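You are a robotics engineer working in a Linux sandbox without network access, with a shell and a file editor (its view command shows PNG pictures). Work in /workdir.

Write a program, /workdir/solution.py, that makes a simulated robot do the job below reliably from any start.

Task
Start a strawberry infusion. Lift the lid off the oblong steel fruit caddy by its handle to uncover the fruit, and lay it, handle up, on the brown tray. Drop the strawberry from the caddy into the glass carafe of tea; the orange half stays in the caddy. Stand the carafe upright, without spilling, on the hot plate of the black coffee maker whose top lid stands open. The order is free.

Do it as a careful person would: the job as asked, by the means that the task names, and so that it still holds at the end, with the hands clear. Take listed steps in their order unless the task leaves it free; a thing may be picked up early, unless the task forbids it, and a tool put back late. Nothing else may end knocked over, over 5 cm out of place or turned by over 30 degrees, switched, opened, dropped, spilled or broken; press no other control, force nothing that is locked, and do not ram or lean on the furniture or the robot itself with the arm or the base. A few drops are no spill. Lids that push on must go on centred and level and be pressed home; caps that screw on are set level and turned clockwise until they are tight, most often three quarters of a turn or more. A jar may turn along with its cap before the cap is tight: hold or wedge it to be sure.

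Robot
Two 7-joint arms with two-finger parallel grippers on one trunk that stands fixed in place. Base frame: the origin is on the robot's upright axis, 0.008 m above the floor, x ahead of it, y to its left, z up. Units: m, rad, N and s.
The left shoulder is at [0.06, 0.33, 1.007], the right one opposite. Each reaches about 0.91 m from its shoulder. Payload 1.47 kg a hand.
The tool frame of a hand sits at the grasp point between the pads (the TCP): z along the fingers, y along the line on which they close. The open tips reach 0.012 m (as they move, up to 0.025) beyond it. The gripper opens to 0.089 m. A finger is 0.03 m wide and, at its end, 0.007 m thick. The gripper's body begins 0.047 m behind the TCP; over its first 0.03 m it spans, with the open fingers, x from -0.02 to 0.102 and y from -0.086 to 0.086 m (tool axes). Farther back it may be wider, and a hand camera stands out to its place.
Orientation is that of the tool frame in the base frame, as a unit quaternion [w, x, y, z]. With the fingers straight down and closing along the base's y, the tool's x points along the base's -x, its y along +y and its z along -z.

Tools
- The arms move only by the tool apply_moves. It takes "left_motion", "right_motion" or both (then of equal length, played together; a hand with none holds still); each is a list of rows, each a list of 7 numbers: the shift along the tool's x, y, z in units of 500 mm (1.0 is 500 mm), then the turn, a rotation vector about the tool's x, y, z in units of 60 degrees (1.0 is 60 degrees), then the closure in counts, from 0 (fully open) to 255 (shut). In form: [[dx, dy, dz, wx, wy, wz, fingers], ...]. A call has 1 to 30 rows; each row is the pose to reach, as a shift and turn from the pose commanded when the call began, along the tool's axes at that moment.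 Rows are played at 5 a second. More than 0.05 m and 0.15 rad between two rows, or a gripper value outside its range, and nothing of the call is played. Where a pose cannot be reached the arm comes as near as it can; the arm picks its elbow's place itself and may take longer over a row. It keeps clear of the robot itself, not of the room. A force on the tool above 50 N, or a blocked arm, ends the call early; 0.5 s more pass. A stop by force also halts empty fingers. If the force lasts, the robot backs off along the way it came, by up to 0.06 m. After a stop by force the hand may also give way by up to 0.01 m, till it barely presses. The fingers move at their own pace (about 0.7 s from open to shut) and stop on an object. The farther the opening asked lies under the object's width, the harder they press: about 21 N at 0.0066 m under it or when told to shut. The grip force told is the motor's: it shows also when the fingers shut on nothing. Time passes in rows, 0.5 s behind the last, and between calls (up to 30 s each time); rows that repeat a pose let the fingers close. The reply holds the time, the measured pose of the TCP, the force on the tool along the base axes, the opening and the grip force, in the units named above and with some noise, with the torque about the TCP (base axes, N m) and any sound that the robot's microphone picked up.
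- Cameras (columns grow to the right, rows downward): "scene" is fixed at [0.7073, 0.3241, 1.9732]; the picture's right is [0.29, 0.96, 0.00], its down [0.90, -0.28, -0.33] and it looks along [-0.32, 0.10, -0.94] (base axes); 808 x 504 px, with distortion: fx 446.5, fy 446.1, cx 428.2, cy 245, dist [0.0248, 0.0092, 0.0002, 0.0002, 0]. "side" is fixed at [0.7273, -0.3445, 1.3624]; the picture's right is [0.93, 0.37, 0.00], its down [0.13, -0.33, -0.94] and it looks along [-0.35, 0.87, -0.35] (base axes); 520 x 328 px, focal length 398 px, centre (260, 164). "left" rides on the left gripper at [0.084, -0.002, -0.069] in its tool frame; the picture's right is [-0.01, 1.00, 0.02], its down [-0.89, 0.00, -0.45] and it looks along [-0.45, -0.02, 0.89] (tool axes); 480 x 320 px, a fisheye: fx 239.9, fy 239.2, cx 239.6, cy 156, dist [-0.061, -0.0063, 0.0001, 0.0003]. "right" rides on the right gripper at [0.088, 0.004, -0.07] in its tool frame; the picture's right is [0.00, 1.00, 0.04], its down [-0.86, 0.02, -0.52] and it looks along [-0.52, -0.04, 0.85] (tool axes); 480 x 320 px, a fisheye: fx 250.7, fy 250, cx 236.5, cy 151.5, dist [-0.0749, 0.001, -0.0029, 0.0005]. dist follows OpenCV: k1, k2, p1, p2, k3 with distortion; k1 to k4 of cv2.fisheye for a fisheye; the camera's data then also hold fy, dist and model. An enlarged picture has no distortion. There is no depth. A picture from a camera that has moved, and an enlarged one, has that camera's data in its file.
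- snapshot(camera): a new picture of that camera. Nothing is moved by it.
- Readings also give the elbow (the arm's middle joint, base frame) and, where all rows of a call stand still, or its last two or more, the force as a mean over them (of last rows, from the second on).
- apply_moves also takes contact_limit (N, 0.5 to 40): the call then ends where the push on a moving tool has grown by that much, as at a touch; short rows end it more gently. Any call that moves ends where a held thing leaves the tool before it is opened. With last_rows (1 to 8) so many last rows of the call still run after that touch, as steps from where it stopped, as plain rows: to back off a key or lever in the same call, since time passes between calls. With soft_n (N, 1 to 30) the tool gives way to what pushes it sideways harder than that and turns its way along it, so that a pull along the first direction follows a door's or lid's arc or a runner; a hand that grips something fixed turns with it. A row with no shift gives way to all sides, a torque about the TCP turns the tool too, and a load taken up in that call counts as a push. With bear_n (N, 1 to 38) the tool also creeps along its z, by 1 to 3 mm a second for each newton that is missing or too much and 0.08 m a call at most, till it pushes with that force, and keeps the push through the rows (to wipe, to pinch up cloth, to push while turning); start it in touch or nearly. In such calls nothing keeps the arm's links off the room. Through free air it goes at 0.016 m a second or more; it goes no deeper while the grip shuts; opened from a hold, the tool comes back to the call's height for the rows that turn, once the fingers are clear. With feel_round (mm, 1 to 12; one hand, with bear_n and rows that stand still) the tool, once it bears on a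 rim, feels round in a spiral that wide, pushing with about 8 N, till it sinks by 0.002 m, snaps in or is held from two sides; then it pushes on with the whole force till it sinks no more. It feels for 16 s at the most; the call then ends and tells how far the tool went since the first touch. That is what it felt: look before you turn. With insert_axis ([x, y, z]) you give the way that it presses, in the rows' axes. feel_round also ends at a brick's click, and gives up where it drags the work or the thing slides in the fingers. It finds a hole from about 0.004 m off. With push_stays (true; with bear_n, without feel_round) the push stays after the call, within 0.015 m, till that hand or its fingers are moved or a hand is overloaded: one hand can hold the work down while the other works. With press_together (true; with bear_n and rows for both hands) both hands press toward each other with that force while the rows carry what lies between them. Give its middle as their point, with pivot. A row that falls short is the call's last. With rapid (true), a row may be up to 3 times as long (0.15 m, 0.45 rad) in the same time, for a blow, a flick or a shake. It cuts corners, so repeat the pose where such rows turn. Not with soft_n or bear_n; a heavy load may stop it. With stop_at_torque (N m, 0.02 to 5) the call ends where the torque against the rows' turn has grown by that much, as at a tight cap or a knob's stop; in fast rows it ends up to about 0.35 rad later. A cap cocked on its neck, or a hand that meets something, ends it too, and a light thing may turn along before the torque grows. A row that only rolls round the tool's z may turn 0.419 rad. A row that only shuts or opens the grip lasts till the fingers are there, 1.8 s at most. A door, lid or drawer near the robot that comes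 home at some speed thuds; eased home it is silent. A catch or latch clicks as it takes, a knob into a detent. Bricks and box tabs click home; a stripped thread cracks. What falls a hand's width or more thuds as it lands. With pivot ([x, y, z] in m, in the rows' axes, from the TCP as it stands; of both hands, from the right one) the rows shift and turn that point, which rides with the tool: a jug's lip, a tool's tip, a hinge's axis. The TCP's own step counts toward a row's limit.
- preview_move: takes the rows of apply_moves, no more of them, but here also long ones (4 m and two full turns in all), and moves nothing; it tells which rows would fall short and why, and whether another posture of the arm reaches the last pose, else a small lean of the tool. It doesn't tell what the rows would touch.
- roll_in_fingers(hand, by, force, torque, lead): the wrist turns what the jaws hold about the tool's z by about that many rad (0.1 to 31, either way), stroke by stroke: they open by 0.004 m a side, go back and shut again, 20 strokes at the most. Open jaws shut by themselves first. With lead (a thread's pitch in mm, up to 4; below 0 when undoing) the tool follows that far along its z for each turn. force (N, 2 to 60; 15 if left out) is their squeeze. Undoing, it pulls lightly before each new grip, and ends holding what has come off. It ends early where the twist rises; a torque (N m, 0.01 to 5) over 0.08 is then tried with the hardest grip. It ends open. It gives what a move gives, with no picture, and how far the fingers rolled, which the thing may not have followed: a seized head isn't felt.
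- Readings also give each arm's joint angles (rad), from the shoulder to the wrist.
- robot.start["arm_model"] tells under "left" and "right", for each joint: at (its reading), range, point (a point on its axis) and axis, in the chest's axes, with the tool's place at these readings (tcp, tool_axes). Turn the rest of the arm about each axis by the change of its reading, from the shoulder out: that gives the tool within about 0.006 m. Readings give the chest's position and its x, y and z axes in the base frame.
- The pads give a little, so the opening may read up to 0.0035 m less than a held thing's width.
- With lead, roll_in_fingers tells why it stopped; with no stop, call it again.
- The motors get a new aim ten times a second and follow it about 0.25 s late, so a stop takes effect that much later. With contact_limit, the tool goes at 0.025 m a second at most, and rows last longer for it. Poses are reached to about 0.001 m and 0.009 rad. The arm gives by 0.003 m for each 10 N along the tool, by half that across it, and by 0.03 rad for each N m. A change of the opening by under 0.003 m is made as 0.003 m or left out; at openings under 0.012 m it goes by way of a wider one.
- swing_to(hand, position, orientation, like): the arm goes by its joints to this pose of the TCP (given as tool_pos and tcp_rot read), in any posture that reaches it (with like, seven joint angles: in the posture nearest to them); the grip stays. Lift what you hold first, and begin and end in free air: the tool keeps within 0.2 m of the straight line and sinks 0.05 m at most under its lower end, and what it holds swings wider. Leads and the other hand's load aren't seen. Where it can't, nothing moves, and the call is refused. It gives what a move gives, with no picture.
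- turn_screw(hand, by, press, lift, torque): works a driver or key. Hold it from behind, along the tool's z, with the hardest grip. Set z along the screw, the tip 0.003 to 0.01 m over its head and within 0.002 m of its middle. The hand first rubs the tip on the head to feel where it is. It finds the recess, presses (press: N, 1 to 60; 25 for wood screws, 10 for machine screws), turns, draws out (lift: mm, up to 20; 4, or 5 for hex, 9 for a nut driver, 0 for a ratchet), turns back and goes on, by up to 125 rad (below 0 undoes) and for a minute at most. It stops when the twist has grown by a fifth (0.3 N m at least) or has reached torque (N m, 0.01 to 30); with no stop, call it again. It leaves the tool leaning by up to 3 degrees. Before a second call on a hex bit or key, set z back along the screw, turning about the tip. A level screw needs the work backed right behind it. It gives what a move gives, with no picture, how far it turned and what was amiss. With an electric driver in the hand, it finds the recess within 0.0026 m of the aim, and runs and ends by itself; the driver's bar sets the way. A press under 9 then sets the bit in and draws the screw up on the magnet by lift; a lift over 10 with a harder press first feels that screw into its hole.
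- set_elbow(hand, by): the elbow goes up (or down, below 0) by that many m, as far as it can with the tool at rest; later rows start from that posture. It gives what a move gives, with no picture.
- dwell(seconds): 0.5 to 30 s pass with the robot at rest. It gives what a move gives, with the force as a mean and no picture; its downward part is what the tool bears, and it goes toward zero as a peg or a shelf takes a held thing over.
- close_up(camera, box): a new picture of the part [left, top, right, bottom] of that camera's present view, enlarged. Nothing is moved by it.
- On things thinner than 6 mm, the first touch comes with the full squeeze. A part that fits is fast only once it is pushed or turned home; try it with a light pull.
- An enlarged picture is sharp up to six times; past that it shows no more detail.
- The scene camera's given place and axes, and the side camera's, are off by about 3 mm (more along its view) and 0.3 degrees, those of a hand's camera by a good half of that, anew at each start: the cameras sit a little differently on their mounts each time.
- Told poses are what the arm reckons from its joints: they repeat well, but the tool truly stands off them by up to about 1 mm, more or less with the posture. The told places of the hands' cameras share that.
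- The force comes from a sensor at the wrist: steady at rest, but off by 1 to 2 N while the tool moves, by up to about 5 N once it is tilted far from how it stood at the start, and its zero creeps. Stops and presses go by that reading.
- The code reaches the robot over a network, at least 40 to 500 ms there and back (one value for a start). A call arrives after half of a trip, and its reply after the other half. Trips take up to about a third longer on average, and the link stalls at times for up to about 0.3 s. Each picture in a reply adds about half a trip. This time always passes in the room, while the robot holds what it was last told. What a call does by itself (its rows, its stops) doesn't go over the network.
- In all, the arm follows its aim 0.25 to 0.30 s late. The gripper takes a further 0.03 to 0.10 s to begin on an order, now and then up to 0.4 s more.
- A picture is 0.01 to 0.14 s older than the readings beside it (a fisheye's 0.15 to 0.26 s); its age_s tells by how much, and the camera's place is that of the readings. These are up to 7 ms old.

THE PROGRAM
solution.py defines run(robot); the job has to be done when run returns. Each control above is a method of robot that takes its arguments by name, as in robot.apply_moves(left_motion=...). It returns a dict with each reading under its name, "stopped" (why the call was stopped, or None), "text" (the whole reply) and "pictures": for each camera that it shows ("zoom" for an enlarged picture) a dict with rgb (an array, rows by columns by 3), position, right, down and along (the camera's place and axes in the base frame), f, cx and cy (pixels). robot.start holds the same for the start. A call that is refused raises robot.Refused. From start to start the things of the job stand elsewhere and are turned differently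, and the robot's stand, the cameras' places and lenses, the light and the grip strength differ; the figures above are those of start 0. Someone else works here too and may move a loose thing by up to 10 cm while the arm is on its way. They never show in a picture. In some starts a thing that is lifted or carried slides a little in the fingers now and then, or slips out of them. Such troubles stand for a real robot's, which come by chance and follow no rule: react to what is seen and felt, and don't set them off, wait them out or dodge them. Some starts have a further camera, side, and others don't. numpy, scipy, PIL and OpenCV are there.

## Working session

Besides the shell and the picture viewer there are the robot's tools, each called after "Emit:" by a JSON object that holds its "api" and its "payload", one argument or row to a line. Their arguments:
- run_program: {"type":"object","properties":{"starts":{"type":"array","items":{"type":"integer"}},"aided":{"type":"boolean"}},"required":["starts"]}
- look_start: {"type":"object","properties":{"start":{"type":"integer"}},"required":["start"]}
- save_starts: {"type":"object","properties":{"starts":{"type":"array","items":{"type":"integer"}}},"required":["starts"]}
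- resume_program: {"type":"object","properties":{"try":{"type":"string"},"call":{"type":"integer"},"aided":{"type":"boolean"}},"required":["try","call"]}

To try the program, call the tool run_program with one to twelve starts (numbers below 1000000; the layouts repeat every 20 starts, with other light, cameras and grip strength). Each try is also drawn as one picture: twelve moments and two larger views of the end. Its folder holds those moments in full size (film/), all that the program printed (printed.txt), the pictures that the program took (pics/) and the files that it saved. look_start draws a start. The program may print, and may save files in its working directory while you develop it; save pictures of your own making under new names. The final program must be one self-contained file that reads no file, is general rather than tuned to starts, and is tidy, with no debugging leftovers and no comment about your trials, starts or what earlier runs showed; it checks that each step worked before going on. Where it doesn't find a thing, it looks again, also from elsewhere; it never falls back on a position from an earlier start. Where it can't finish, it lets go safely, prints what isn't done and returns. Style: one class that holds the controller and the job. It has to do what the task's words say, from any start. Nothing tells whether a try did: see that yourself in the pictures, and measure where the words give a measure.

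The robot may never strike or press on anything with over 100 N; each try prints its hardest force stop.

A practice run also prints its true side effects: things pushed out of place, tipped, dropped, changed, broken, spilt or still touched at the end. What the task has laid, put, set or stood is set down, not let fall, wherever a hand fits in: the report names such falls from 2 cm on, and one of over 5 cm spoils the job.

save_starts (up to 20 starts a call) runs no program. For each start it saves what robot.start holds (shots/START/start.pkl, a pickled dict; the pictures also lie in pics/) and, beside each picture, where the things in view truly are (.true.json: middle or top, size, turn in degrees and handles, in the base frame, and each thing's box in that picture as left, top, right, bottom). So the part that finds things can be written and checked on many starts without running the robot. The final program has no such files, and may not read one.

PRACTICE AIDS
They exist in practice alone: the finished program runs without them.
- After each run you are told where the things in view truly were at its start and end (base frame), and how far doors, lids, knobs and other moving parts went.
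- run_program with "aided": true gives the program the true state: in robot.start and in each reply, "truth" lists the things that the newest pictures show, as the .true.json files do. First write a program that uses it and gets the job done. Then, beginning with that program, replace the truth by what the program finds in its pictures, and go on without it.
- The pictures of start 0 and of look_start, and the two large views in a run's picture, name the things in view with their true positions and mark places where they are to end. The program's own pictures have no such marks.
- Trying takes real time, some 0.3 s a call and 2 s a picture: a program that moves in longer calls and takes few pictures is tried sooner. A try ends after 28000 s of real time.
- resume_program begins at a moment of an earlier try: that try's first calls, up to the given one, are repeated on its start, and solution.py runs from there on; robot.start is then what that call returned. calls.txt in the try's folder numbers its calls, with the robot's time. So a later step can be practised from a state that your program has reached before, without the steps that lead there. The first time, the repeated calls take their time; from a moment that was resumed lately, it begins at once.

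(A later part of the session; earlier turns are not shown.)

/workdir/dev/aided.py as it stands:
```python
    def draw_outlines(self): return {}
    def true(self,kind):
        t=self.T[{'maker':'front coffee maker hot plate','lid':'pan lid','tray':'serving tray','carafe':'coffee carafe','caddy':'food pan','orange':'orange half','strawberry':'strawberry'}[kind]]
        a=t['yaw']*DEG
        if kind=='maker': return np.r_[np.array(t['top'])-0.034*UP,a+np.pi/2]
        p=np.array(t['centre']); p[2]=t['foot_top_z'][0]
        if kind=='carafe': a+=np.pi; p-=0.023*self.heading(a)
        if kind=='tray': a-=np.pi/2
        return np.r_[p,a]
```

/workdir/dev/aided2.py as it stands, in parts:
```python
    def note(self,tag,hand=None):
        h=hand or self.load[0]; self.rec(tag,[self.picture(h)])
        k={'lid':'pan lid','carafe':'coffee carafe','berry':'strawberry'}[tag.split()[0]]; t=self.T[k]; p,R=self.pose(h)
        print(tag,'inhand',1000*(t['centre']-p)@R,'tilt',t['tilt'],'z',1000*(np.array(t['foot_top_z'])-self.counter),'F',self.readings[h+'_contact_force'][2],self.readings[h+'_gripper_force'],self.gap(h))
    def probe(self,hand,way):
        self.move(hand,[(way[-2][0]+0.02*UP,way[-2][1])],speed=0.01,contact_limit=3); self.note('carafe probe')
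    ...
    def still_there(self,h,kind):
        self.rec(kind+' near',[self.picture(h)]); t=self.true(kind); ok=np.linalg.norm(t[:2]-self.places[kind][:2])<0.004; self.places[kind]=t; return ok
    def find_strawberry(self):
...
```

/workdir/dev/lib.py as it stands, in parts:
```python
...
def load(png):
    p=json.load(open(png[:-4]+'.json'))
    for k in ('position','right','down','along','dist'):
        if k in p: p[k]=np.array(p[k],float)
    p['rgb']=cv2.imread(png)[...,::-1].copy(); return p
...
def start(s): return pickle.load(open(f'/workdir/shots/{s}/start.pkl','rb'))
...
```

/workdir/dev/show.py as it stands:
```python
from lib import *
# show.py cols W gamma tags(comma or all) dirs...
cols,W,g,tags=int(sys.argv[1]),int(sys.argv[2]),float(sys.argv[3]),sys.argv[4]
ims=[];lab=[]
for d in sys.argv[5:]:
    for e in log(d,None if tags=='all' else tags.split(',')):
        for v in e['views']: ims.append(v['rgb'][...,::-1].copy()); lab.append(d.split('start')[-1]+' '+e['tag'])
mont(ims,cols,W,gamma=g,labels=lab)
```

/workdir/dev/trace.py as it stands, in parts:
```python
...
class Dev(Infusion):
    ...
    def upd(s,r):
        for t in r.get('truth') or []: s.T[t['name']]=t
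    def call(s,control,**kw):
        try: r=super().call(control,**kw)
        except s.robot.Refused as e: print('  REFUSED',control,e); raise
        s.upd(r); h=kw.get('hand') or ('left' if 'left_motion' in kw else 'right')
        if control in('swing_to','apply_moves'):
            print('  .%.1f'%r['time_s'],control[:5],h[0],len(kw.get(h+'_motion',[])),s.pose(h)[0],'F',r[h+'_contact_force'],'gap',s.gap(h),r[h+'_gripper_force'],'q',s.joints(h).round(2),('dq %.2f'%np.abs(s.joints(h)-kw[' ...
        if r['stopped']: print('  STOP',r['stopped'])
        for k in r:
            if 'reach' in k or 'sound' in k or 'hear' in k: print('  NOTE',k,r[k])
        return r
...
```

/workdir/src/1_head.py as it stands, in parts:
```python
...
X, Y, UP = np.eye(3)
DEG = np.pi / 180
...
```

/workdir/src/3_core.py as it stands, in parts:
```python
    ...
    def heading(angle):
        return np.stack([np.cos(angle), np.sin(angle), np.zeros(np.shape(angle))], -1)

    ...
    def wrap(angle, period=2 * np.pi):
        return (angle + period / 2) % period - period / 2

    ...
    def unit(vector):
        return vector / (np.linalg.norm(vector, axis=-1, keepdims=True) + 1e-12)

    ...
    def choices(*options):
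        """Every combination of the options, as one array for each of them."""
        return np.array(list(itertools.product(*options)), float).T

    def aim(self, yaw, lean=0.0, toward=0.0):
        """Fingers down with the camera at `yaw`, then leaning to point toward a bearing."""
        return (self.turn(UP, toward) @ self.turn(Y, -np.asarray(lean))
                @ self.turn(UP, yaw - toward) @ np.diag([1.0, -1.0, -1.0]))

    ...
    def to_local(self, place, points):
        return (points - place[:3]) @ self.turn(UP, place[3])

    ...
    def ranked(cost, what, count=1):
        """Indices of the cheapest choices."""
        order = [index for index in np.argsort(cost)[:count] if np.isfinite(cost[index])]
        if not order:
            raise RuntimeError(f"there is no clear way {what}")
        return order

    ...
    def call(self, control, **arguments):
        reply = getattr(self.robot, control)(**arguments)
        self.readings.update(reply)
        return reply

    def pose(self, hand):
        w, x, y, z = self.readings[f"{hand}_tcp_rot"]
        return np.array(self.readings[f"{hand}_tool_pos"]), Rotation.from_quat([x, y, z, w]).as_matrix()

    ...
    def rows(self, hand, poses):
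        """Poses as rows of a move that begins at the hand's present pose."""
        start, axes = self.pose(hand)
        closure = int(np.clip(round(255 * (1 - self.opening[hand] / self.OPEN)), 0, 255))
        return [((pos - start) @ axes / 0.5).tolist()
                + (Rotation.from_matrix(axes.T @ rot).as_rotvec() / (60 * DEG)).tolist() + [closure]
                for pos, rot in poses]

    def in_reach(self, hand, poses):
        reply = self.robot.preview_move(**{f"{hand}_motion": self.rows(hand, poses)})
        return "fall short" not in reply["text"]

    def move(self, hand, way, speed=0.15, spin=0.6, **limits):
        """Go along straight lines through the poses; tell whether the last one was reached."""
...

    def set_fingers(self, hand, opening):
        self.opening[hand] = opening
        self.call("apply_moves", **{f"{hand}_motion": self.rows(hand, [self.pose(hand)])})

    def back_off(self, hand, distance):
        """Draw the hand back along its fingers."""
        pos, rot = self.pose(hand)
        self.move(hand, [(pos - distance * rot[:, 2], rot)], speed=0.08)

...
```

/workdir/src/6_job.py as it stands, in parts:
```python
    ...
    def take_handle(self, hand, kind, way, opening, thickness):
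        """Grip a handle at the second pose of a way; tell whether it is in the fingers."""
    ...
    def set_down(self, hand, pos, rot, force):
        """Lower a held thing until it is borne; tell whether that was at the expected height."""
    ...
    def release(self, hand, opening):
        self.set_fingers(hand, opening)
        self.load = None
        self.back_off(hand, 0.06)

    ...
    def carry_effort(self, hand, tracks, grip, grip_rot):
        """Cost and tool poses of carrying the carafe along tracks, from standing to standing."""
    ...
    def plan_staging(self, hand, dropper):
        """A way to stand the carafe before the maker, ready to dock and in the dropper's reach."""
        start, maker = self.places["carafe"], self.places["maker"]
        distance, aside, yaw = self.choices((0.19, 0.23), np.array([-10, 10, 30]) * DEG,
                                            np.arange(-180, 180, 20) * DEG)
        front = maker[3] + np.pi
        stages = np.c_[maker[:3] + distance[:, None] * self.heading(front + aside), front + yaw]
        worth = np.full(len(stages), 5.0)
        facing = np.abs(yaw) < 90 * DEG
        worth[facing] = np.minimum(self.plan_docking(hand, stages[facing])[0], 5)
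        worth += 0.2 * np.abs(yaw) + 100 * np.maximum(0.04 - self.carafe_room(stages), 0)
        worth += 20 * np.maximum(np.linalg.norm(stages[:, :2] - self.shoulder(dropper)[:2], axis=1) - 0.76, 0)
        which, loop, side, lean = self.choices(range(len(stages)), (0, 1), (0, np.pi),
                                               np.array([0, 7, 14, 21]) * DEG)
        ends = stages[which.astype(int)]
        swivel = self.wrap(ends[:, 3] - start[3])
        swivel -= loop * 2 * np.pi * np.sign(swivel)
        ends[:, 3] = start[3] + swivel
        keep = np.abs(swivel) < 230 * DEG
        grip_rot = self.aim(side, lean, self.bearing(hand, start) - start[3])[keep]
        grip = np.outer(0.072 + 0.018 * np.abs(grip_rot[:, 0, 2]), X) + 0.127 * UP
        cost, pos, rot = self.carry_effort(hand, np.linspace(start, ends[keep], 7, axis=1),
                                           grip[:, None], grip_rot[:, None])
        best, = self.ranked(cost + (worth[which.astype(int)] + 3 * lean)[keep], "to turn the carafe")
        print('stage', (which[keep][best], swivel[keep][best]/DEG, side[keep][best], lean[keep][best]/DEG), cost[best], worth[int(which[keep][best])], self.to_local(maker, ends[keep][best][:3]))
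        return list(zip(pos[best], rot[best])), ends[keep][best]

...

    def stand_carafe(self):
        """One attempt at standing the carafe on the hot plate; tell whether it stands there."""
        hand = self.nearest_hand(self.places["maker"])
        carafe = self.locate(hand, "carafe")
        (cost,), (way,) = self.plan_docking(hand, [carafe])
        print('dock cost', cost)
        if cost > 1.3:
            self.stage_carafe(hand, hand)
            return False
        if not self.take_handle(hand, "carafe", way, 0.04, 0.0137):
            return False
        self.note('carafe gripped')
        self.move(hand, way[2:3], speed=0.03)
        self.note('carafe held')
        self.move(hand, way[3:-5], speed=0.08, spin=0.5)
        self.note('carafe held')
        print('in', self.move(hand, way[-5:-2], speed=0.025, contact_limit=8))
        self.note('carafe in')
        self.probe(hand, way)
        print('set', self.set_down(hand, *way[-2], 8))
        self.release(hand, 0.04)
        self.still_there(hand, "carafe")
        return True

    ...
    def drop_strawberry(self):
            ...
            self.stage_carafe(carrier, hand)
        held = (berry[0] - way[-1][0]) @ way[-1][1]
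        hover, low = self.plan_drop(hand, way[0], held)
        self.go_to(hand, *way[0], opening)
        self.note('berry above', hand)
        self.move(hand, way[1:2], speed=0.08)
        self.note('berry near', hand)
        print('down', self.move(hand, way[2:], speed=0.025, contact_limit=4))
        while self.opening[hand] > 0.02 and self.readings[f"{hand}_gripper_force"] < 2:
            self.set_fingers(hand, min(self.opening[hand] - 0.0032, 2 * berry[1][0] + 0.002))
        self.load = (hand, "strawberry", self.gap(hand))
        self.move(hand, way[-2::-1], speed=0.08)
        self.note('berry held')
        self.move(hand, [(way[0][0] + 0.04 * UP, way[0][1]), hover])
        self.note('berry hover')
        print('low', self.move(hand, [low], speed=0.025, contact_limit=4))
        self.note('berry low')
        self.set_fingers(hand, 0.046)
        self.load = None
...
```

```bash
cd /workdir && python3 - <<'E'
import re
p='src/3_core.py'; s=open(p).read()
old=s[s.index("        return [((pos - start) @ axes / 0.5).tolist()"):s.index("    def in_reach")]
new='''        rows, last = [], np.zeros(3)
        for pos, rot in poses:
            twist = Rotation.from_matrix(axes.T @ rot).as_rotvec()
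            other = twist - 2 * np.pi * self.unit(twist)
            last = twist if np.linalg.norm(twist - last) <= np.linalg.norm(other - last) else other
            rows.append([*((pos - start) @ axes / 0.5).tolist(), *(last / (60 * DEG)).tolist(), closure])
        return rows

'''
s=s.replace(old,new); open(p,'w').write(s)
p='src/6_job.py'; s=open(p).read()
old=s[s.index("        which, loop, side, lean = self.choices("):s.index("    def stand_carafe")]
new='''        which, around, side = self.choices(np.argsort(worth)[:12], np.arange(60, 301, 20) * DEG,
                                           (-90 * DEG, 90 * DEG))
        ends = stages[which.astype(int)]
        ends[:, 3] = start[3] + self.wrap(ends[:, 3] - start[3])
        grip = 0.048 * self.heading(around) + 0.138 * UP
        cost, pos, rot = self.carry_effort(hand, np.linspace(start, ends, 7, axis=1),
                                           grip[:, None], self.aim(around + side)[:, None])
        best, = self.ranked(cost + worth[which.astype(int)], "to turn the carafe")
        print('stage', around[best]/DEG, side[best]/DEG, (ends[best, 3]-start[3])/DEG, cost[best], worth[int(which[best])], self.to_local(maker, ends[best][:3]))
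        return list(zip(pos[best], rot[best])), ends[best]

    def stage_carafe(self, hand, dropper):
        """Turn and shift the carafe by its rim."""
        way, stage = self.plan_staging(hand, dropper)
        if not self.take_handle(hand, "carafe", way, 0.03, 0.005):
            return
        self.note('carafe top gripped')
        self.move(hand, way[2:3], speed=0.03)
        self.note('carafe top held')
        self.move(hand, way[3:-2], speed=0.08, spin=0.5)
        self.note('carafe top held')
        print('set', self.set_down(hand, *way[-2], 8))
        self.release(hand, 0.03)
        self.places["carafe"] = stage

'''
s=s.replace(old,new).replace("        self.probe(hand, way)\n","")
old=s[s.index("        while self.opening[hand] > 0.02 and"):s.index('        self.load = (hand, "strawberry"')]
new='''        for width in np.arange(2 * berry[1][0] - 0.001, 0.02, -0.0017):
            self.set_fingers(hand, width + 0.0052, width)
            if self.readings[f"{hand}_gripper_force"] > 2:
                break
'''
s=s.replace(old,new); open(p,'w').write(s)
p='src/3_core.py'; s=open(p).read()
old=s[s.index("    def set_fingers"):s.index("    def back_off")]
new='''    def set_fingers(self, hand, *openings):
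        rows = []
        for opening in openings:
            self.opening[hand] = opening
            rows += self.rows(hand, [self.pose(hand)])
        self.call("apply_moves", **{f"{hand}_motion": rows})

'''
s=s.replace(old,new); open(p,'w').write(s)
p='dev/aided2.py'; s=open(p).read()
s=s.replace("print(tag,'inhand',1000*(t['centre']-p)@R,","print(tag,'inhand',(1000*(t['centre']-p)@R).round(),'Tq',(self.readings[h+'_torque']@R).round(2),")
s=s.replace("ok=np.linalg.norm(t[:2]-self.places[kind][:2])<0.004;","ok=np.linalg.norm(t[:2]-self.places[kind][:2])<0.004; print('still',kind,ok);")
open(p,'w').write(s)
p='dev/trace.py'; s=open(p).read()
s=s.replace("""        for t in r.get('truth') or []: s.T[t['name']]=t
""","""        for t in r.get('truth') or []:
            o=s.T.get(t['name'])
            if o and 'centre' in t and np.linalg.norm(np.subtract(t['centre'],o['centre']))>0.004 and not (s.load and s.load[1] in t['name']) and not (s.load and s.load[1]=='carafe' and t['name']=='strawberry'):
                print('  MOVED',r['time_s'],t['name'],1000*np.subtract(t['centre'],o['centre']),t['yaw']-o['yaw'],'hands',[round(float(np.linalg.norm(s.pose(h)[0]-o['centre'])),2) for h in s.HANDS])
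            s.T[t['name']]=t
""")
s=s.replace("        if r['stopped']: print('  STOP',r['stopped'])","        if r['stopped']: print('  STOP',r['stopped'][:75])")
open(p,'w').write(s)
E
cat > dev/build_aided.sh <<'E'
cd /workdir; cat src/1_head.py src/3_core.py src/4_see.py src/6_job.py dev/aided.py dev/aided2.py dev/trace.py > solution.py; python3 -c "import solution"
E
sh dev/build_aided.sh
```

```text
(no output)
```

Emit:
{"api": "run_program", "payload": {
  "starts": [21,22,23,25,26,27,28,29,30,31],
  "aided": true
}}

```text
start 21: the program ran to its end; ended at 187 s after 120 calls; force stops 0; side effects: none; picture: runs/010_start21/film.png
truly, at the start (base frame, m): pan lid middle [0.619, -0.144, 0.979], turned -11.0 degrees; serving tray middle [0.888, -0.211, 0.871], turned 86.0 degrees; coffee carafe middle [0.687, 0.288, 0.929], turned 58.0 degrees; front coffee maker hot plate top [0.901, 0.201, 0.896], turned -103.0 degrees; food pan middle [0.612, -0.133, 0.912], turned -13.0 degrees
truly, at the end (base frame, m): pan lid middle [0.888, -0.211, 0.889], turned -5.0 degrees; serving tray middle [0.888, -0.211, 0.871], turned 86.0 degrees; strawberry middle [0.613, -0.069, 0.881], turned -8.0 degrees; coffee carafe middle [0.88, 0.195, 0.963], turned 17.0 degrees; front coffee maker hot plate top [0.901, 0.201, 0.896], turned -103.0 degrees
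truly, parts that move: middle coffee maker lid turns from 0 (shut) to 100 (open) degrees: -0 at the start, -0 to -0 on the way, -0 at the end; front coffee maker switch turns from 0 (shut) to 44 (open) degrees: -0 at the start, -0 to -0 on the way, -0 at the end; middle coffee maker switch turns from 0 (shut) to 44 (open) degrees: -0 at the start, -0 to -0 on the way, -0 at the end; front coffee maker lid turns from 0 (shut) to 100 (open) degrees: 100 at the start, 100 to 100 on the way, 100 at the end; microwave door turns from 0 (shut) to 95 (open) degrees: 0 at the start, 0 to 0 on the way, 0 at the end

start 22: the program crashed; ended at 169 s after 133 calls; force stops 0; side effects: none; picture: runs/010_start22/film.png
truly, at the start (base frame, m): pan lid middle [0.642, -0.096, 0.984], turned 4.0 degrees; serving tray middle [0.915, -0.138, 0.876], turned 93.0 degrees; coffee carafe middle [0.672, 0.224, 0.935], turned -112.0 degrees; front coffee maker hot plate top [0.889, 0.271, 0.901], turned -99.0 degrees
truly, at the end (base frame, m): pan lid middle [0.885, -0.14, 0.894], turned 2.0 degrees; serving tray middle [0.915, -0.138, 0.876], turned 93.0 degrees; strawberry middle [0.733, 0.327, 0.891], turned -116.0 degrees; coffee carafe middle [0.727, 0.312, 0.938], turned -20.0 degrees; front coffee maker hot plate top [0.889, 0.271, 0.901], turned -99.0 degrees; front coffee maker switch middle [0.804, 0.284, 0.881], turned to -0.0 degrees (shut 0.0, open 44.0); middle coffee maker switch middle [0.792, 0.507, 0.881], turned to -0.0 degrees (shut 0.0, open 44.0); middle coffee maker lid middle [0.93, 0.491, 1.165], turned to -0.0 degrees (shut 0.0, open 100.0); front coffee maker middle [0.94, 0.263, 1.012], turned -99.0 degrees; middle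 coffee maker middle [0.928, 0.491, 1.012], turned -97.0 degrees; front coffee maker cord middle [1.101, 0.34, 0.882]
truly, parts that move: middle coffee maker lid turns from 0 (shut) to 100 (open) degrees: -0 at the start, -0 to -0 on the way, -0 at the end; front coffee maker switch turns from 0 (shut) to 44 (open) degrees: -0 at the start, -0 to -0 on the way, -0 at the end; middle coffee maker switch turns from 0 (shut) to 44 (open) degrees: -0 at the start, -0 to -0 on the way, -0 at the end; front coffee maker lid turns from 0 (shut) to 100 (open) degrees: 100 at the start, 100 to 100 on the way, 100 at the end; microwave door turns from 0 (shut) to 95 (open) degrees: 0 at the start, 0 to 0 on the way, 0 at the end; microwave counter left sliding door slides from 0 (shut) to 354 (open) mm: 0 at the start, 0 to 0 on the way, 0 at the end
                                                                                                                                                                                                                                                                                                                                                                                                                                                                                                                                                                                                                                                                                                                                                                                                                                                                                                                                                                                                                                                                                                                                                                                          
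Traceback (most recent call last):
  File "solution.py", line 778, in run
    try: d.run()
         ~~~~~^^
  File "solution.py", line 749, in run
    if step(): break
       ~~~~^^
  File "solution.py", line 635, in stand_carafe
    self.still_there(hand, "carafe")
    ~~~~~~~~~~~~~~~~^^^^^^^^^^^^^^^^
  File "solution.py", line 733, in still_there
    self.rec(kind+' near',[self.picture(h)]); t=self.true(kind); ok=np.linalg.norm(t[:2]-self.places[kind][:2])<0.004; print('still',kind,ok); self.places[kind]=t; return ok
                           ~~~~~~~~~~~~^^^
  File "solution.py", line 410, in picture
    view = self.call("snapshot", camera=camera)["pictures"][camera]
           ~~~~~~~~~^^^^^^^^^^^^^^^^^^^^^^^^^^^
  File "solution.py", line 767, in call
    s.upd(r); h=kw.get('hand') or ('left' if 'left_motion' in kw else 'right')
    ~~~~~^^^
  File "solution.py", line 762, in upd
    print('  MOVED',r['time_s'],t['name'],1000*np.subtract(t['centre'],o['centre']),t['yaw']-o['yaw'],'hands',[round(float(np.linalg.norm(s.pose(h)[0]-o['centre'])),2) for h in s.HANDS])
                    ~^^^^^^^^^^
KeyError: 'time_s'

start 23: the program ran to its end; ended at 220 s after 139 calls; force stops 0; side effects: none; picture: runs/010_start23/film.png
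truly, at the start (base frame, m): pan lid middle [0.639, -0.144, 0.98], turned -5.0 degrees; serving tray middle [0.886, -0.243, 0.873], turned 82.0 degrees; coffee carafe middle [0.658, 0.296, 0.931], turned 150.0 degrees; front coffee maker hot plate top [0.915, 0.154, 0.898], turned -105.0 degrees; food pan middle [0.635, -0.158, 0.914], turned -6.0 degrees
truly, at the end (base frame, m): pan lid middle [0.887, -0.243, 0.891], turned -9.0 degrees; serving tray middle [0.886, -0.243, 0.873], turned 82.0 degrees; strawberry middle [0.64, -0.069, 0.882], turned -20.0 degrees; coffee carafe middle [0.896, 0.165, 0.965], turned -30.0 degrees; front coffee maker hot plate top [0.915, 0.154, 0.898], turned -105.0 degrees
truly, parts that move: middle coffee maker lid turns from 0 (shut) to 100 (open) degrees: -0 at the start, -0 to -0 on the way, -0 at the end; front coffee maker switch turns from 0 (shut) to 44 (open) degrees: -0 at the start, -0 to -0 on the way, -0 at the end; middle coffee maker switch turns from 0 (shut) to 44 (open) degrees: -0 at the start, -0 to -0 on the way, -0 at the end; front coffee maker lid turns from 0 (shut) to 100 (open) degrees: 100 at the start, 100 to 100 on the way, 100 at the end; microwave door turns from 0 (shut) to 95 (open) degrees: 0 at the start, 0 to 0 on the way, 0 at the end; back coffee maker switch turns from 0 (shut) to 44 (open) degrees: -0 at the start, -0 to -0 on the way, -0 at the end

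start 25: the program ran to its end; ended at 146 s after 113 calls; force stops 0; side effects: none; picture: runs/010_start25/film.png
truly, at the start (base frame, m): pan lid middle [0.534, 0.397, 0.977], turned 43.0 degrees; serving tray middle [0.745, 0.599, 0.87], turned 138.0 degrees; coffee carafe middle [0.151, 0.711, 0.927], turned -3.0 degrees; front coffee maker hot plate top [0.432, 0.845, 0.894], turned -51.0 degrees
truly, at the end (base frame, m): pan lid middle [0.745, 0.599, 0.887], turned 48.0 degrees; serving tray middle [0.745, 0.599, 0.87], turned 138.0 degrees; strawberry middle [0.432, 0.844, 0.916], turned -175.0 degrees; coffee carafe middle [0.411, 0.836, 0.961], turned 24.0 degrees; front coffee maker hot plate top [0.432, 0.845, 0.894], turned -51.0 degrees
truly, parts that move: middle coffee maker lid turns from 0 (shut) to 100 (open) degrees: -0 at the start, -0 to -0 on the way, -0 at the end; front coffee maker switch turns from 0 (shut) to 44 (open) degrees: -0 at the start, -0 to -0 on the way, -0 at the end; middle coffee maker switch turns from 0 (shut) to 44 (open) degrees: -0 at the start, -0 to -0 on the way, -0 at the end; front coffee maker lid turns from 0 (shut) to 100 (open) degrees: 100 at the start, 100 to 100 on the way, 100 at the end; microwave door turns from 0 (shut) to 95 (open) degrees: 0 at the start, 0 to 0 on the way, 0 at the end; microwave counter left sliding door slides from 0 (shut) to 354 (open) mm: 0 at the start, 0 to 0 on the way, 0 at the end

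start 26: the program ran to its end; ended at 174 s after 112 calls; force stops 0; side effects: none; picture: runs/010_start26/film.png
truly, at the start (base frame, m): pan lid middle [0.448, 0.414, 0.972], turned 62.0 degrees; serving tray middle [0.706, 0.622, 0.865], turned 141.0 degrees; coffee carafe middle [0.054, 0.724, 0.923], turned 163.0 degrees; front coffee maker hot plate top [0.368, 0.846, 0.889], turned -48.0 degrees; food pan middle [0.457, 0.416, 0.905], turned 63.0 degrees
truly, at the end (base frame, m): pan lid middle [0.707, 0.623, 0.883], turned 51.0 degrees; serving tray middle [0.706, 0.622, 0.865], turned 141.0 degrees; strawberry middle [0.392, 0.855, 0.909], turned 112.0 degrees; coffee carafe middle [0.367, 0.824, 0.957], turned 87.0 degrees; front coffee maker hot plate top [0.368, 0.846, 0.889], turned -48.0 degrees
truly, parts that move: middle coffee maker lid turns from 0 (shut) to 100 (open) degrees: -0 at the start, -0 to -0 on the way, -0 at the end; front coffee maker switch turns from 0 (shut) to 44 (open) degrees: -0 at the start, -0 to -0 on the way, -0 at the end; middle coffee maker switch turns from 0 (shut) to 44 (open) degrees: -0 at the start, -0 to -0 on the way, -0 at the end; front coffee maker lid turns from 0 (shut) to 100 (open) degrees: 100 at the start, 100 to 100 on the way, 100 at the end; microwave door turns from 0 (shut) to 95 (open) degrees: 0 at the start, 0 to 0 on the way, 0 at the end; microwave counter left sliding door slides from 0 (shut) to 354 (open) mm: 0 at the start, 0 to 0 on the way, 0 at the end; back coffee maker switch turns from 0 (shut) to 44 (open) degrees: -0 at the start, -0 to -0 on the way, -0 at the end

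start 27: the program ran to its end; ended at 169 s after 112 calls; force stops 0; side effects: none; picture: runs/010_start27/film.png
truly, at the start (base frame, m): pan lid middle [0.604, -0.122, 0.977], turned -9.0 degrees; serving tray middle [0.914, -0.195, 0.869], turned 88.0 degrees; coffee carafe middle [0.672, 0.191, 0.927], turned -25.0 degrees; front coffee maker hot plate top [0.886, 0.205, 0.894], turned -100.0 degrees
truly, at the end (base frame, m): pan lid middle [0.885, -0.195, 0.887], turned -3.0 degrees; serving tray middle [0.914, -0.195, 0.869], turned 88.0 degrees; strawberry middle [0.877, 0.224, 0.914], turned -14.0 degrees; coffee carafe middle [0.866, 0.216, 0.961], turned -25.0 degrees; front coffee maker hot plate top [0.886, 0.205, 0.894], turned -100.0 degrees
truly, parts that move: middle coffee maker lid turns from 0 (shut) to 100 (open) degrees: -0 at the start, -0 to -0 on the way, -0 at the end; front coffee maker switch turns from 0 (shut) to 44 (open) degrees: -0 at the start, -0 to -0 on the way, -0 at the end; middle coffee maker switch turns from 0 (shut) to 44 (open) degrees: -0 at the start, -0 to -0 on the way, -0 at the end; front coffee maker lid turns from 0 (shut) to 100 (open) degrees: 100 at the start, 100 to 100 on the way, 100 at the end; microwave door turns from 0 (shut) to 95 (open) degrees: 0 at the start, 0 to 0 on the way, 0 at the end; microwave counter left sliding door slides from 0 (shut) to 354 (open) mm: 0 at the start, 0 to 0 on the way, 0 at the end

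start 28: the program ran to its end; ended at 202 s after 113 calls; force stops 0; side effects: none; picture: runs/010_start28/film.png
truly, at the start (base frame, m): pan lid middle [0.617, -0.174, 0.968], turned 7.0 degrees; serving tray middle [0.922, -0.191, 0.86], turned 90.0 degrees; coffee carafe middle [0.65, 0.226, 0.918], turned -77.0 degrees; front coffee maker hot plate top [0.889, 0.205, 0.885], turned -101.0 degrees; food pan middle [0.62, -0.167, 0.901], turned 11.0 degrees
truly, at the end (base frame, m): pan lid middle [0.892, -0.192, 0.878], turned -1.0 degrees; serving tray middle [0.922, -0.191, 0.86], turned 90.0 degrees; strawberry middle [0.877, 0.211, 0.899], turned 100.0 degrees; coffee carafe middle [0.871, 0.22, 0.952], turned -41.0 degrees; front coffee maker hot plate top [0.889, 0.205, 0.885], turned -101.0 degrees
truly, parts that move: middle coffee maker lid turns from 0 (shut) to 100 (open) degrees: -0 at the start, -0 to -0 on the way, -0 at the end; front coffee maker switch turns from 0 (shut) to 44 (open) degrees: -0 at the start, -0 to -0 on the way, -0 at the end; middle coffee maker switch turns from 0 (shut) to 44 (open) degrees: -0 at the start, -0 to -0 on the way, -0 at the end; front coffee maker lid turns from 0 (shut) to 100 (open) degrees: 100 at the start, 100 to 100 on the way, 100 at the end; microwave door turns from 0 (shut) to 95 (open) degrees: 0 at the start, 0 to 0 on the way, 0 at the end; microwave counter left sliding door slides from 0 (shut) to 354 (open) mm: 0 at the start, 0 to 0 on the way, 0 at the end; back coffee maker switch turns from 0 (shut) to 44 (open) degrees: -0 at the start, -0 to -0 on the way, -0 at the end

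start 29: the program ran to its end; ended at 177 s after 137 calls; force stops 0; side effects: none; picture: runs/010_start29/film.png
truly, at the start (base frame, m): pan lid middle [0.528, 0.377, 0.967], turned 52.0 degrees; serving tray middle [0.788, 0.56, 0.859], turned 134.0 degrees; coffee carafe middle [0.28, 0.729, 0.917], turned -118.0 degrees; front coffee maker hot plate top [0.481, 0.823, 0.884], turned -55.0 degrees
truly, at the end (base frame, m): pan lid middle [0.788, 0.56, 0.877], turned 44.0 degrees; serving tray middle [0.788, 0.56, 0.859], turned 134.0 degrees; strawberry middle [0.466, 0.414, 0.869], turned 58.0 degrees; coffee carafe middle [0.46, 0.815, 0.951], turned 20.0 degrees; front coffee maker hot plate top [0.481, 0.823, 0.884], turned -55.0 degrees
truly, parts that move: middle coffee maker lid turns from 0 (shut) to 100 (open) degrees: -0 at the start, -0 to -0 on the way, -0 at the end; front coffee maker switch turns from 0 (shut) to 44 (open) degrees: -0 at the start, -0 to -0 on the way, -0 at the end; front coffee maker lid turns from 0 (shut) to 100 (open) degrees: 100 at the start, 100 to 100 on the way, 100 at the end; middle coffee maker switch turns from 0 (shut) to 44 (open) degrees: -0 at the start, -0 to -0 on the way, -0 at the end; microwave door turns from 0 (shut) to 95 (open) degrees: 0 at the start, 0 to 0 on the way, 0 at the end; microwave counter left sliding door slides from 0 (shut) to 354 (open) mm: 0 at the start, 0 to 0 on the way, 0 at the end; back coffee maker switch turns from 0 (shut) to 44 (open) degrees: -0 at the start, -0 to -0 on the way, -0 at the end

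start 30: the program ran to its end; ended at 167 s after 112 calls; force stops 0; side effects: none; picture: runs/010_start30/film.png
truly, at the start (base frame, m): pan lid middle [0.589, 0.234, 0.972], turned 17.0 degrees; serving tray middle [0.874, 0.189, 0.864], turned 93.0 degrees; coffee carafe middle [0.595, 0.61, 0.923], turned 95.0 degrees; front coffee maker hot plate top [0.803, 0.587, 0.889], turned -93.0 degrees; food pan middle [0.596, 0.227, 0.906], turned 14.0 degrees
truly, at the end (base frame, m): pan lid middle [0.875, 0.188, 0.882], turned 2.0 degrees; serving tray middle [0.874, 0.189, 0.864], turned 93.0 degrees; strawberry middle [0.802, 0.567, 0.909], turned 5.0 degrees; coffee carafe middle [0.784, 0.572, 0.957], turned 42.0 degrees; front coffee maker hot plate top [0.803, 0.587, 0.889], turned -93.0 degrees
truly, parts that move: middle coffee maker lid turns from 0 (shut) to 100 (open) degrees: -0 at the start, -0 to -0 on the way, -0 at the end; front coffee maker switch turns from 0 (shut) to 44 (open) degrees: -0 at the start, -0 to -0 on the way, -0 at the end; front coffee maker lid turns from 0 (shut) to 100 (open) degrees: 100 at the start, 100 to 100 on the way, 100 at the end; middle coffee maker switch turns from 0 (shut) to 44 (open) degrees: -0 at the start, -0 to -0 on the way, -0 at the end; microwave door turns from 0 (shut) to 95 (open) degrees: 0 at the start, 0 to 0 on the way, 0 at the end; microwave counter left sliding door slides from 0 (shut) to 354 (open) mm: 0 at the start, 0 to 0 on the way, 0 at the end

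start 31: the program ran to its end; ended at 189 s after 139 calls; force stops 0; side effects: none; picture: runs/010_start31/film.png
truly, at the start (base frame, m): pan lid middle [0.589, -0.157, 0.985], turned -14.0 degrees; serving tray middle [0.877, -0.195, 0.878], turned 87.0 degrees; coffee carafe middle [0.611, 0.256, 0.936], turned -157.0 degrees; front coffee maker hot plate top [0.874, 0.205, 0.902], turned -102.0 degrees; food pan middle [0.586, -0.155, 0.918], turned -13.0 degrees
truly, at the end (base frame, m): pan lid middle [0.877, -0.195, 0.896], turned -4.0 degrees; serving tray middle [0.877, -0.195, 0.878], turned 87.0 degrees; strawberry middle [0.728, 0.261, 0.888], turned -4.0 degrees; coffee carafe middle [0.716, 0.272, 0.936], turned -16.0 degrees; front coffee maker hot plate top [0.874, 0.205, 0.902], turned -102.0 degrees
truly, parts that move: front coffee maker switch turns from 0 (shut) to 44 (open) degrees: -0 at the start, -0 to -0 on the way, -0 at the end; middle coffee maker lid turns from 0 (shut) to 100 (open) degrees: -0 at the start, -0 to -0 on the way, -0 at the end; front coffee maker lid turns from 0 (shut) to 100 (open) degrees: 100 at the start, 100 to 100 on the way, 100 at the end; middle coffee maker switch turns from 0 (shut) to 44 (open) degrees: -0 at the start, -0 to -0 on the way, -0 at the end; microwave door turns from 0 (shut) to 95 (open) degrees: 0 at the start, 0 to 0 on the way, 0 at the end; microwave counter left sliding door slides from 0 (shut) to 354 (open) mm: 0 at the start, 0 to 0 on the way, 0 at the end; back coffee maker switch turns from 0 (shut) to 44 (open) degrees: -0 at the start, -0 to -0 on the way, -0 at the end
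```

```bash
cd /workdir && for s in 21 23 29; do echo == $s; grep -E "^pick|^berry \[" runs/010_start$s/printed.txt | cut -c1-110;  sed -n '/^down/,/^berry hover/p' runs/010_start$s/printed.txt | sed 's/ q \[.*//' | cut -c1-130; done
```

```text
== 21
berry [-0.015  0.063  0.004] 5.000000000000001 [0.039, 0.034, 0.029] 0 orange [-0.001 -0.08   0.004] 0
pick left 0.7185195044663935 [180.     16.      9.208] 0.005943406611536415 0.14509439601643348
pick right 0.25272008622378184 [15.     4.    25.391] 0.01001770917246017 0.39109795775633804
down False
  .88.5 apply l 2 [ 0.6   -0.07   0.923] F [-0.3, 0.2, 0.4] gap 0.0381 0.2
  .90.0 apply l 2 [ 0.6   -0.07   0.923] F [-0.2, -0.2, -0.2] gap 0.036 0.0
  .91.4 apply l 2 [ 0.6   -0.07   0.923] F [0.0, -0.3, 0.2] gap 0.0343 0.0
  .92.7 apply l 2 [ 0.6   -0.07   0.923] F [-0.3, -0.2, 0.2] gap 0.0329 0.1
  .94.1 apply l 2 [ 0.6   -0.07   0.923] F [-0.2, -0.2, 0.2] gap 0.0308 0.1
  .95.4 apply l 2 [ 0.6   -0.07   0.923] F [-0.2, 0.1, 0.1] gap 0.0301 0.1
  .96.8 apply l 2 [ 0.6   -0.07   0.923] F [-0.2, -0.1, 0.0] gap 0.0276 0.1
  .98.2 apply l 2 [ 0.6   -0.07   0.923] F [-0.2, -0.2, 0.1] gap 0.0259 0.0
  .99.5 apply l 2 [ 0.6   -0.07   0.923] F [0.0, 0.1, 0.0] gap 0.0245 0.1
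  .100.7 apply l 2 [ 0.6   -0.07   0.923] F [0.0, -0.4, 0.3] gap 0.0224 0.0
  .102.0 apply l 2 [ 0.6   -0.07   0.923] F [-0.2, -0.4, -0.1] gap 0.0203 0.0
  .104.5 apply l 8 [ 0.598 -0.07   1.027] F [-0.1, -0.2, 0.0] gap 0.0203 0.1
berry held inhand [ 26.  -5. 145.] Tq [-0.02  0.01 -0.  ] tilt 0 z [ 4. 33.] F 0.4 0.1 0.0203
  .109.8 apply l 15 [0.695 0.306 1.086] F [-0.3, -0.3, 0.2] gap 0.0203 0.1
berry hover inhand [ 284. -293.  152.] Tq [ 0.01  0.04 -0.01] tilt 0 z [ 4. 33.] F 0.2 0.0 0.0203
== 23
berry [-0.001  0.087  0.004] -6.0 [0.039, 0.034, 0.029] 0 orange [-0.001 -0.08   0.004] 0
pick left inf [  0.      4.    -34.523] 0.009318298841649156 0.20663644499271897
pick right 0.9085873623844511 [45.    10.    68.942] 0.006773401682449902 0.8396412128608588
down True
  .129.0 apply r 2 [ 0.642 -0.073  0.9  ] F [0.4, -0.5, -0.2] gap 0.0376 0.1
  .130.4 apply r 2 [ 0.642 -0.073  0.9  ] F [0.3, -0.4, 0.6] gap 0.0365 0.7
  .131.9 apply r 2 [ 0.641 -0.073  0.9  ] F [-0.3, 0.2, 0.7] gap 0.0348 1.2
  .133.5 apply r 2 [ 0.642 -0.074  0.901] F [0.0, 0.0, 2.8] gap 0.0344 3.0
  .134.8 apply r 9 [ 0.639 -0.079  0.935] F [0.3, 0.0, -0.4] gap 0.0329 0.0
  STOP stopped in row 3 (right hand): the held thing left the tool; the commanded 
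berry held inhand [-1. -3. 54.] Tq [ 0.04 -0.03 -0.  ] tilt 0 z [ 4. 33.] F -0.4 0.1 0.0329
  .139.7 apply r 11 [0.684 0.089 1.083] F [0.5, -0.7, 0.1] gap 0.0329 0.1
berry hover inhand [-215.  106.  100.] Tq [ 0.07  0.01 -0.  ] tilt 0 z [ 4. 33.] F 0.1 0.0 0.0329
== 29
berry [-0.005  0.075  0.004] 3.000000000000004 [0.039, 0.034, 0.029] 0 orange [ 0.    -0.08   0.004] 0
pick left 0.45250594442242986 [105.      4.    236.939] 0.00908981426426003 0.752897812245895
pick right inf [ 0.     4.    61.177] 0.008997614406598312 0.8269121084047649
down False
  .70.1 apply l 2 [0.472 0.418 0.889] F [-1.0, 0.0, 2.3] gap 0.0375 0.1
  .71.6 apply l 2 [0.472 0.418 0.889] F [-0.5, -0.7, 1.8] gap 0.0365 0.0
  .73.0 apply l 2 [0.471 0.418 0.89 ] F [-0.3, -0.6, 1.3] gap 0.0348 0.1
  .74.3 apply l 2 [0.472 0.418 0.89 ] F [-0.3, -0.3, 2.1] gap 0.0335 0.9
  .75.5 apply l 2 [0.472 0.418 0.89 ] F [0.0, 0.5, 2.4] gap 0.0328 3.2
  .76.7 apply l 9 [0.473 0.419 0.921] F [-0.1, -0.2, -0.1] gap 0.0307 0.1
  STOP stopped in row 3 (left hand): the held thing left the tool; the commanded p
berry held inhand [-1. -5. 53.] Tq [-0.02  0.01  0.01] tilt 0 z [ 4. 33.] F 0.0 0.0 0.0307
  .81.9 apply l 17 [0.269 0.709 1.069] F [-0.2, -0.1, 0.3] gap 0.0307 0.0
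berry hover inhand [-190. -299.  201.] Tq [ 0.   -0.02  0.  ] tilt 0 z [ 4. 33.] F -0.1 0.0 0.0307
```

```bash
cd /workdir && for s in 21 22 23 25 26 27 28 29 30 31; do echo == $s; grep -E "^carafe (top )?held|^in |MOVED|left the tool|REFUS|still.*False|set False|^stage" runs/010_start$s/printed.txt | sed 's/inhand//; s/stopped in //; s/  */ /g' | cut -c1-110 | grep -v "still lid False" | grep -v "still carafe False"; done
```

```text
== 21
carafe held [-21. -0. 78.] Tq [ 0.04 0.44 -0.05] tilt 0 z [ 15. 151.] F -4.6 27.7 0.0136
carafe held [-20. -0. 77.] Tq [ 0.06 0.39 -0.03] tilt 1 z [ 51. 188.] F -4.8 27.8 0.0136
in True
== 22
 MOVED 93.3 strawberry [ 4. -4. -2.] 2.0 hands [0.74, 0.2]
stage 59.99999999999999 -90.0 83.00000000000003 0.12861439489987483 0.48248153517755493 [-0.227 0.04 0. ]
 MOVED 113.5 strawberry [-1. 4. 2.] -1.0 hands [0.13, 0.96]
carafe top held [19. 25. 75.] Tq [ 0.21 -0.05 0.01] tilt 8 z [ -2. 157.] F -5.5 21.1 0.0076
carafe top held [19. 25. 75.] Tq [0.15 0.01 0.01] tilt 7 z [ 2. 159.] F -5.3 21.1 0.0076
carafe held [-12. 0. 77.] Tq [0.08 0.29 0.03] tilt 7 z [ -1. 154.] F -6.1 20.8 0.0137
carafe held [-7. 0. 77.] Tq [0.03 0.36 0.01] tilt 10 z [ 32. 196.] F -5.0 21.1 0.0137
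in False
set False
 MOVED 167.6 strawberry [-81. 14. -32.] -230.0 hands [0.21, 1.08]
 MOVED 167.6 coffee carafe [-44. 5. -37.] -1.0 hands [0.14, 1.05]
 MOVED 168.6 strawberry [ 1. 13. -2.] -2.0 hands [0.2, 1.06]
 print(' MOVED',r['time_s'],t['name'],1000*np.subtract(t['centre'],o['centre']),t['yaw']-o['yaw'],'hands',[rou
== 23
stage 59.99999999999999 -90.0 134.99999999999994 0.2280367429594456 0.6623016170147764 [-0.199 -0.115 0. ]
 MOVED 93.6 coffee carafe [4. 3. 0.] 0.0 hands [0.08, 1.02]
carafe top held [19. 30. 72.] Tq [ 0.19 -0.02 -0.01] tilt 1 z [ 13. 151.] F -5.2 26.7 0.0072
carafe top held [19. 30. 73.] Tq [ 0.15 -0.03 0. ] tilt 2 z [ 11. 153.] F -5.0 27.3 0.0072
 STOP row 3 (right hand): the held thing left the tool; the commanded 
carafe held [-21. -0. 78.] Tq [-0.14 0.34 -0.01] tilt 0 z [ 15. 151.] F -5.2 26.5 0.0137
carafe held [-20. 0. 78.] Tq [-0.08 0.23 -0.02] tilt 1 z [ 49. 186.] F -5.2 26.6 0.0137
in True
== 25
 MOVED 91.3 strawberry [ 5. 16. -1.] -8.0 hands [0.2, 1.19]
carafe held [-20. -0. 78.] Tq [ 0.04 0.42 -0. ] tilt 1 z [ 14. 150.] F -5.5 27.8 0.0136
carafe held [-21. -0. 78.] Tq [-0.03 0.46 -0. ] tilt 0 z [ 52. 187.] F -5.4 27.5 0.0136
in True
== 26
 MOVED 105.8 strawberry [2. 4. 0.] -1.0 hands [0.2, 1.25]
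carafe held [-20. -0. 78.] Tq [-0.02 0.4 -0.01] tilt 1 z [ 14. 151.] F -5.5 28.1 0.0136
carafe held [-20. 0. 77.] Tq [-0.01 0.4 -0.02] tilt 0 z [ 52. 187.] F -5.4 28.2 0.0136
in True
== 27
 MOVED 128.3 strawberry [9. 4. 1.] 3.0 hands [0.12, 0.99]
carafe held [-20. 0. 78.] Tq [0.14 0.36 0. ] tilt 0 z [ 14. 150.] F -4.2 27.5 0.0134
carafe held [-20. 0. 77.] Tq [0.22 0.31 0.01] tilt 1 z [ 51. 188.] F -4.4 28.2 0.0134
in True
== 28
carafe held [-19. -1. 78.] Tq [0.1 0.4 0. ] tilt 1 z [ 14. 152.] F -4.6 21.0 0.0137
carafe held [-18. -0. 78.] Tq [ 0.03 0.38 -0.01] tilt 2 z [ 47. 187.] F -5.2 20.9 0.0137
in True
== 29
 STOP row 3 (left hand): the held thing left the tool; the commanded p
stage 280.0 90.0 133.00000000000003 0.21492674061844128 0.39695273081560395 [-0.227 0.04 0. ]
 MOVED 108.6 coffee carafe [6. 0. 0.] -1.0 hands [0.09, 1.23]
carafe top held [ 23. -34. 74.] Tq [-0.21 -0.04 0. ] tilt 6 z [ 6. 153.] F -5.0 20.8 0.0092
carafe top held [ 23. -33. 76.] Tq [-0.15 -0.01 0.01] tilt 7 z [ 2. 154.] F -4.9 20.9 0.0092
carafe held [-21. -0. 77.] Tq [0.11 0.31 0. ] tilt 1 z [ 15. 151.] F -6.4 20.9 0.0135
carafe held [-20. -1. 77.] Tq [0.08 0.31 0.02] tilt 0 z [ 52. 188.] F -6.2 20.8 0.0135
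in True
== 30
 MOVED 100.3 strawberry [ -6. -10. -5.] 2.0 hands [0.2, 1.25]
carafe held [-21. 0. 78.] Tq [-0.1 0.28 0.01] tilt 1 z [ 15. 152.] F -5.5 27.7 0.0137
carafe held [-18. 2. 77.] Tq [0.01 0.33 0.02] tilt 1 z [ 48. 187.] F -5.9 27.4 0.0137
in True
== 31
 MOVED 93.6 strawberry [ 6. -3. -2.] 3.0 hands [0.65, 0.2]
stage 80.0 -90.0 124.99999999999996 0.1423407850572088 0.48249372140472374 [-0.227 0.04 0. ]
 MOVED 115.7 coffee carafe [1. 5. 0.] 2.0 hands [0.09, 0.99]
carafe top held [23. 33. 75.] Tq [ 0.09 -0.04 0. ] tilt 8 z [ 1. 152.] F -5.1 27.9 0.0087
carafe top held [23. 34. 76.] Tq [ 0.2 -0.1 -0. ] tilt 7 z [ 4. 154.] F -5.3 28.1 0.0087
carafe held [-20. 1. 77.] Tq [0.01 0.36 0. ] tilt 1 z [ 14. 151.] F -5.0 28.0 0.0137
carafe held [-17. 0. 78.] Tq [ 0. 0.34 -0. ] tilt 2 z [ 47. 188.] F -5.2 27.7 0.0137
 STOP row 5 (left hand): the held thing left the tool; the commanded p
in False
 MOVED 176.8 strawberry [-4. -3. -4.] 1.0 hands [0.18, 1.07]
 MOVED 176.8 coffee carafe [-3. 3. -5.] -2.0 hands [0.13, 1.05]
```

```bash
cd /workdir && for s in 21 23 29; do echo == $s; sed -n '/^berry near/,/^down/p' runs/010_start$s/printed.txt | sed 's/ q \[.*//' | cut -c1-130; done; for s in 22 31; do echo == $s; tail -32 runs/010_start$s/printed.txt | sed -n '/^carafe held/,/^cpu/p' | sed 's/ q \[.*//' | cut -c1-130; done; cd dev;  python3 show.py 3 480 0.8 "berry near,berry held,carafe in" ../runs/010_start21 ../runs/010_start29 ../runs/010_start31
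```

```text
== 21
berry near inhand [ 8. -1. 77.] Tq [-0.02 -0.04 -0.01] tilt 0 z [ 4. 33.] F 0.2 0.1 0.0508
  .86.9 apply l 14 [ 0.601 -0.07   0.923] F [1.1, -0.2, 1.1] gap 0.0508 0.0
  STOP stopped in row 10 (left hand): the force on the tool changed by as much as 
down False
== 23
berry near inhand [-5.  2. 77.] Tq [0.03 0.   0.  ] tilt 0 z [ 4. 33.] F 0.1 0.0 0.0503
  .127.6 apply r 12 [ 0.642 -0.073  0.899] F [0.3, -0.5, -0.1] gap 0.0503 0.1
down True
== 29
berry near inhand [ 1.  1. 75.] Tq [-0.03 -0.02 -0.01] tilt 0 z [ 4. 33.] F 0.2 0.0 0.0508
  .68.9 apply l 13 [0.473 0.418 0.889] F [-0.3, -0.4, 0.8] gap 0.0508 0.0
  STOP stopped in row 13 (left hand): the force on the tool changed by as much as 
down False
== 22
== 31
carafe held inhand [-20.   1.  77.] Tq [0.01 0.36 0.  ] tilt 1 z [ 14. 151.] F -5.0 28.0 0.0137
  .160.0 apply l 7 [0.658 0.293 1.039] F [-0.2, 0.2, -5.5] gap 0.0137 28.2
carafe held inhand [-17.   0.  78.] Tq [ 0.    0.34 -0.  ] tilt 2 z [ 47. 188.] F -5.2 27.7 0.0137
  .162.6 apply l 30 [0.679 0.287 1.039] F [-0.5, 0.3, 0.1] gap 0.0 19.3
  STOP stopped in row 5 (left hand): the held thing left the tool; the commanded p
in False
carafe in inhand [50. -5. 91.] Tq [ 0.01 -0.05 -0.01] tilt 0 z [  0. 135.] F 0.0 19.6 0.0
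  .170.3 apply l 30 [0.744 0.263 1.024] F [-1.6, 0.5, 1.3] gap 0.0 19.2
  .174.0 apply l 25 [0.773 0.252 1.023] F [-3.0, 1.4, 1.6] gap 0.0 19.2
  STOP stopped in row 15 (left hand): the force on the tool changed by as much as 
set True
  .175.2 apply l 1 [0.774 0.25  1.026] F [-2.8, 0.8, 3.5] gap 0.0401 0.1
  MOVED 176.8 strawberry [-4. -3. -4.] 1.0 hands [0.18, 1.07]
  MOVED 176.8 coffee carafe [-3.  3. -5.] -2.0 hands [0.13, 1.05]
  .176.8 apply l 4 [0.744 0.268 1.072] F [-0.3, 0.3, -0.1] gap 0.0401 0.0
still carafe False
  .180.4 swing l 0 [0.703 0.172 1.143] F [-0.4, 0.3, -0.5] gap 0.0401 0.0
  .181.7 apply l 1 [0.703 0.173 1.143] F [-0.4, 0.4, -0.4] gap 0.0887 0.1
  .184.5 swing l 0 [0.721 0.065 1.093] F [-0.2, 0.7, -1.0] gap 0.0887 0.0
  .189.4 swing l 0 [0.188 0.602 1.257] F [-0.3, 0.5, 0.0] gap 0.0887 0.1
cpu 5.604826998                                                                                                                   
```

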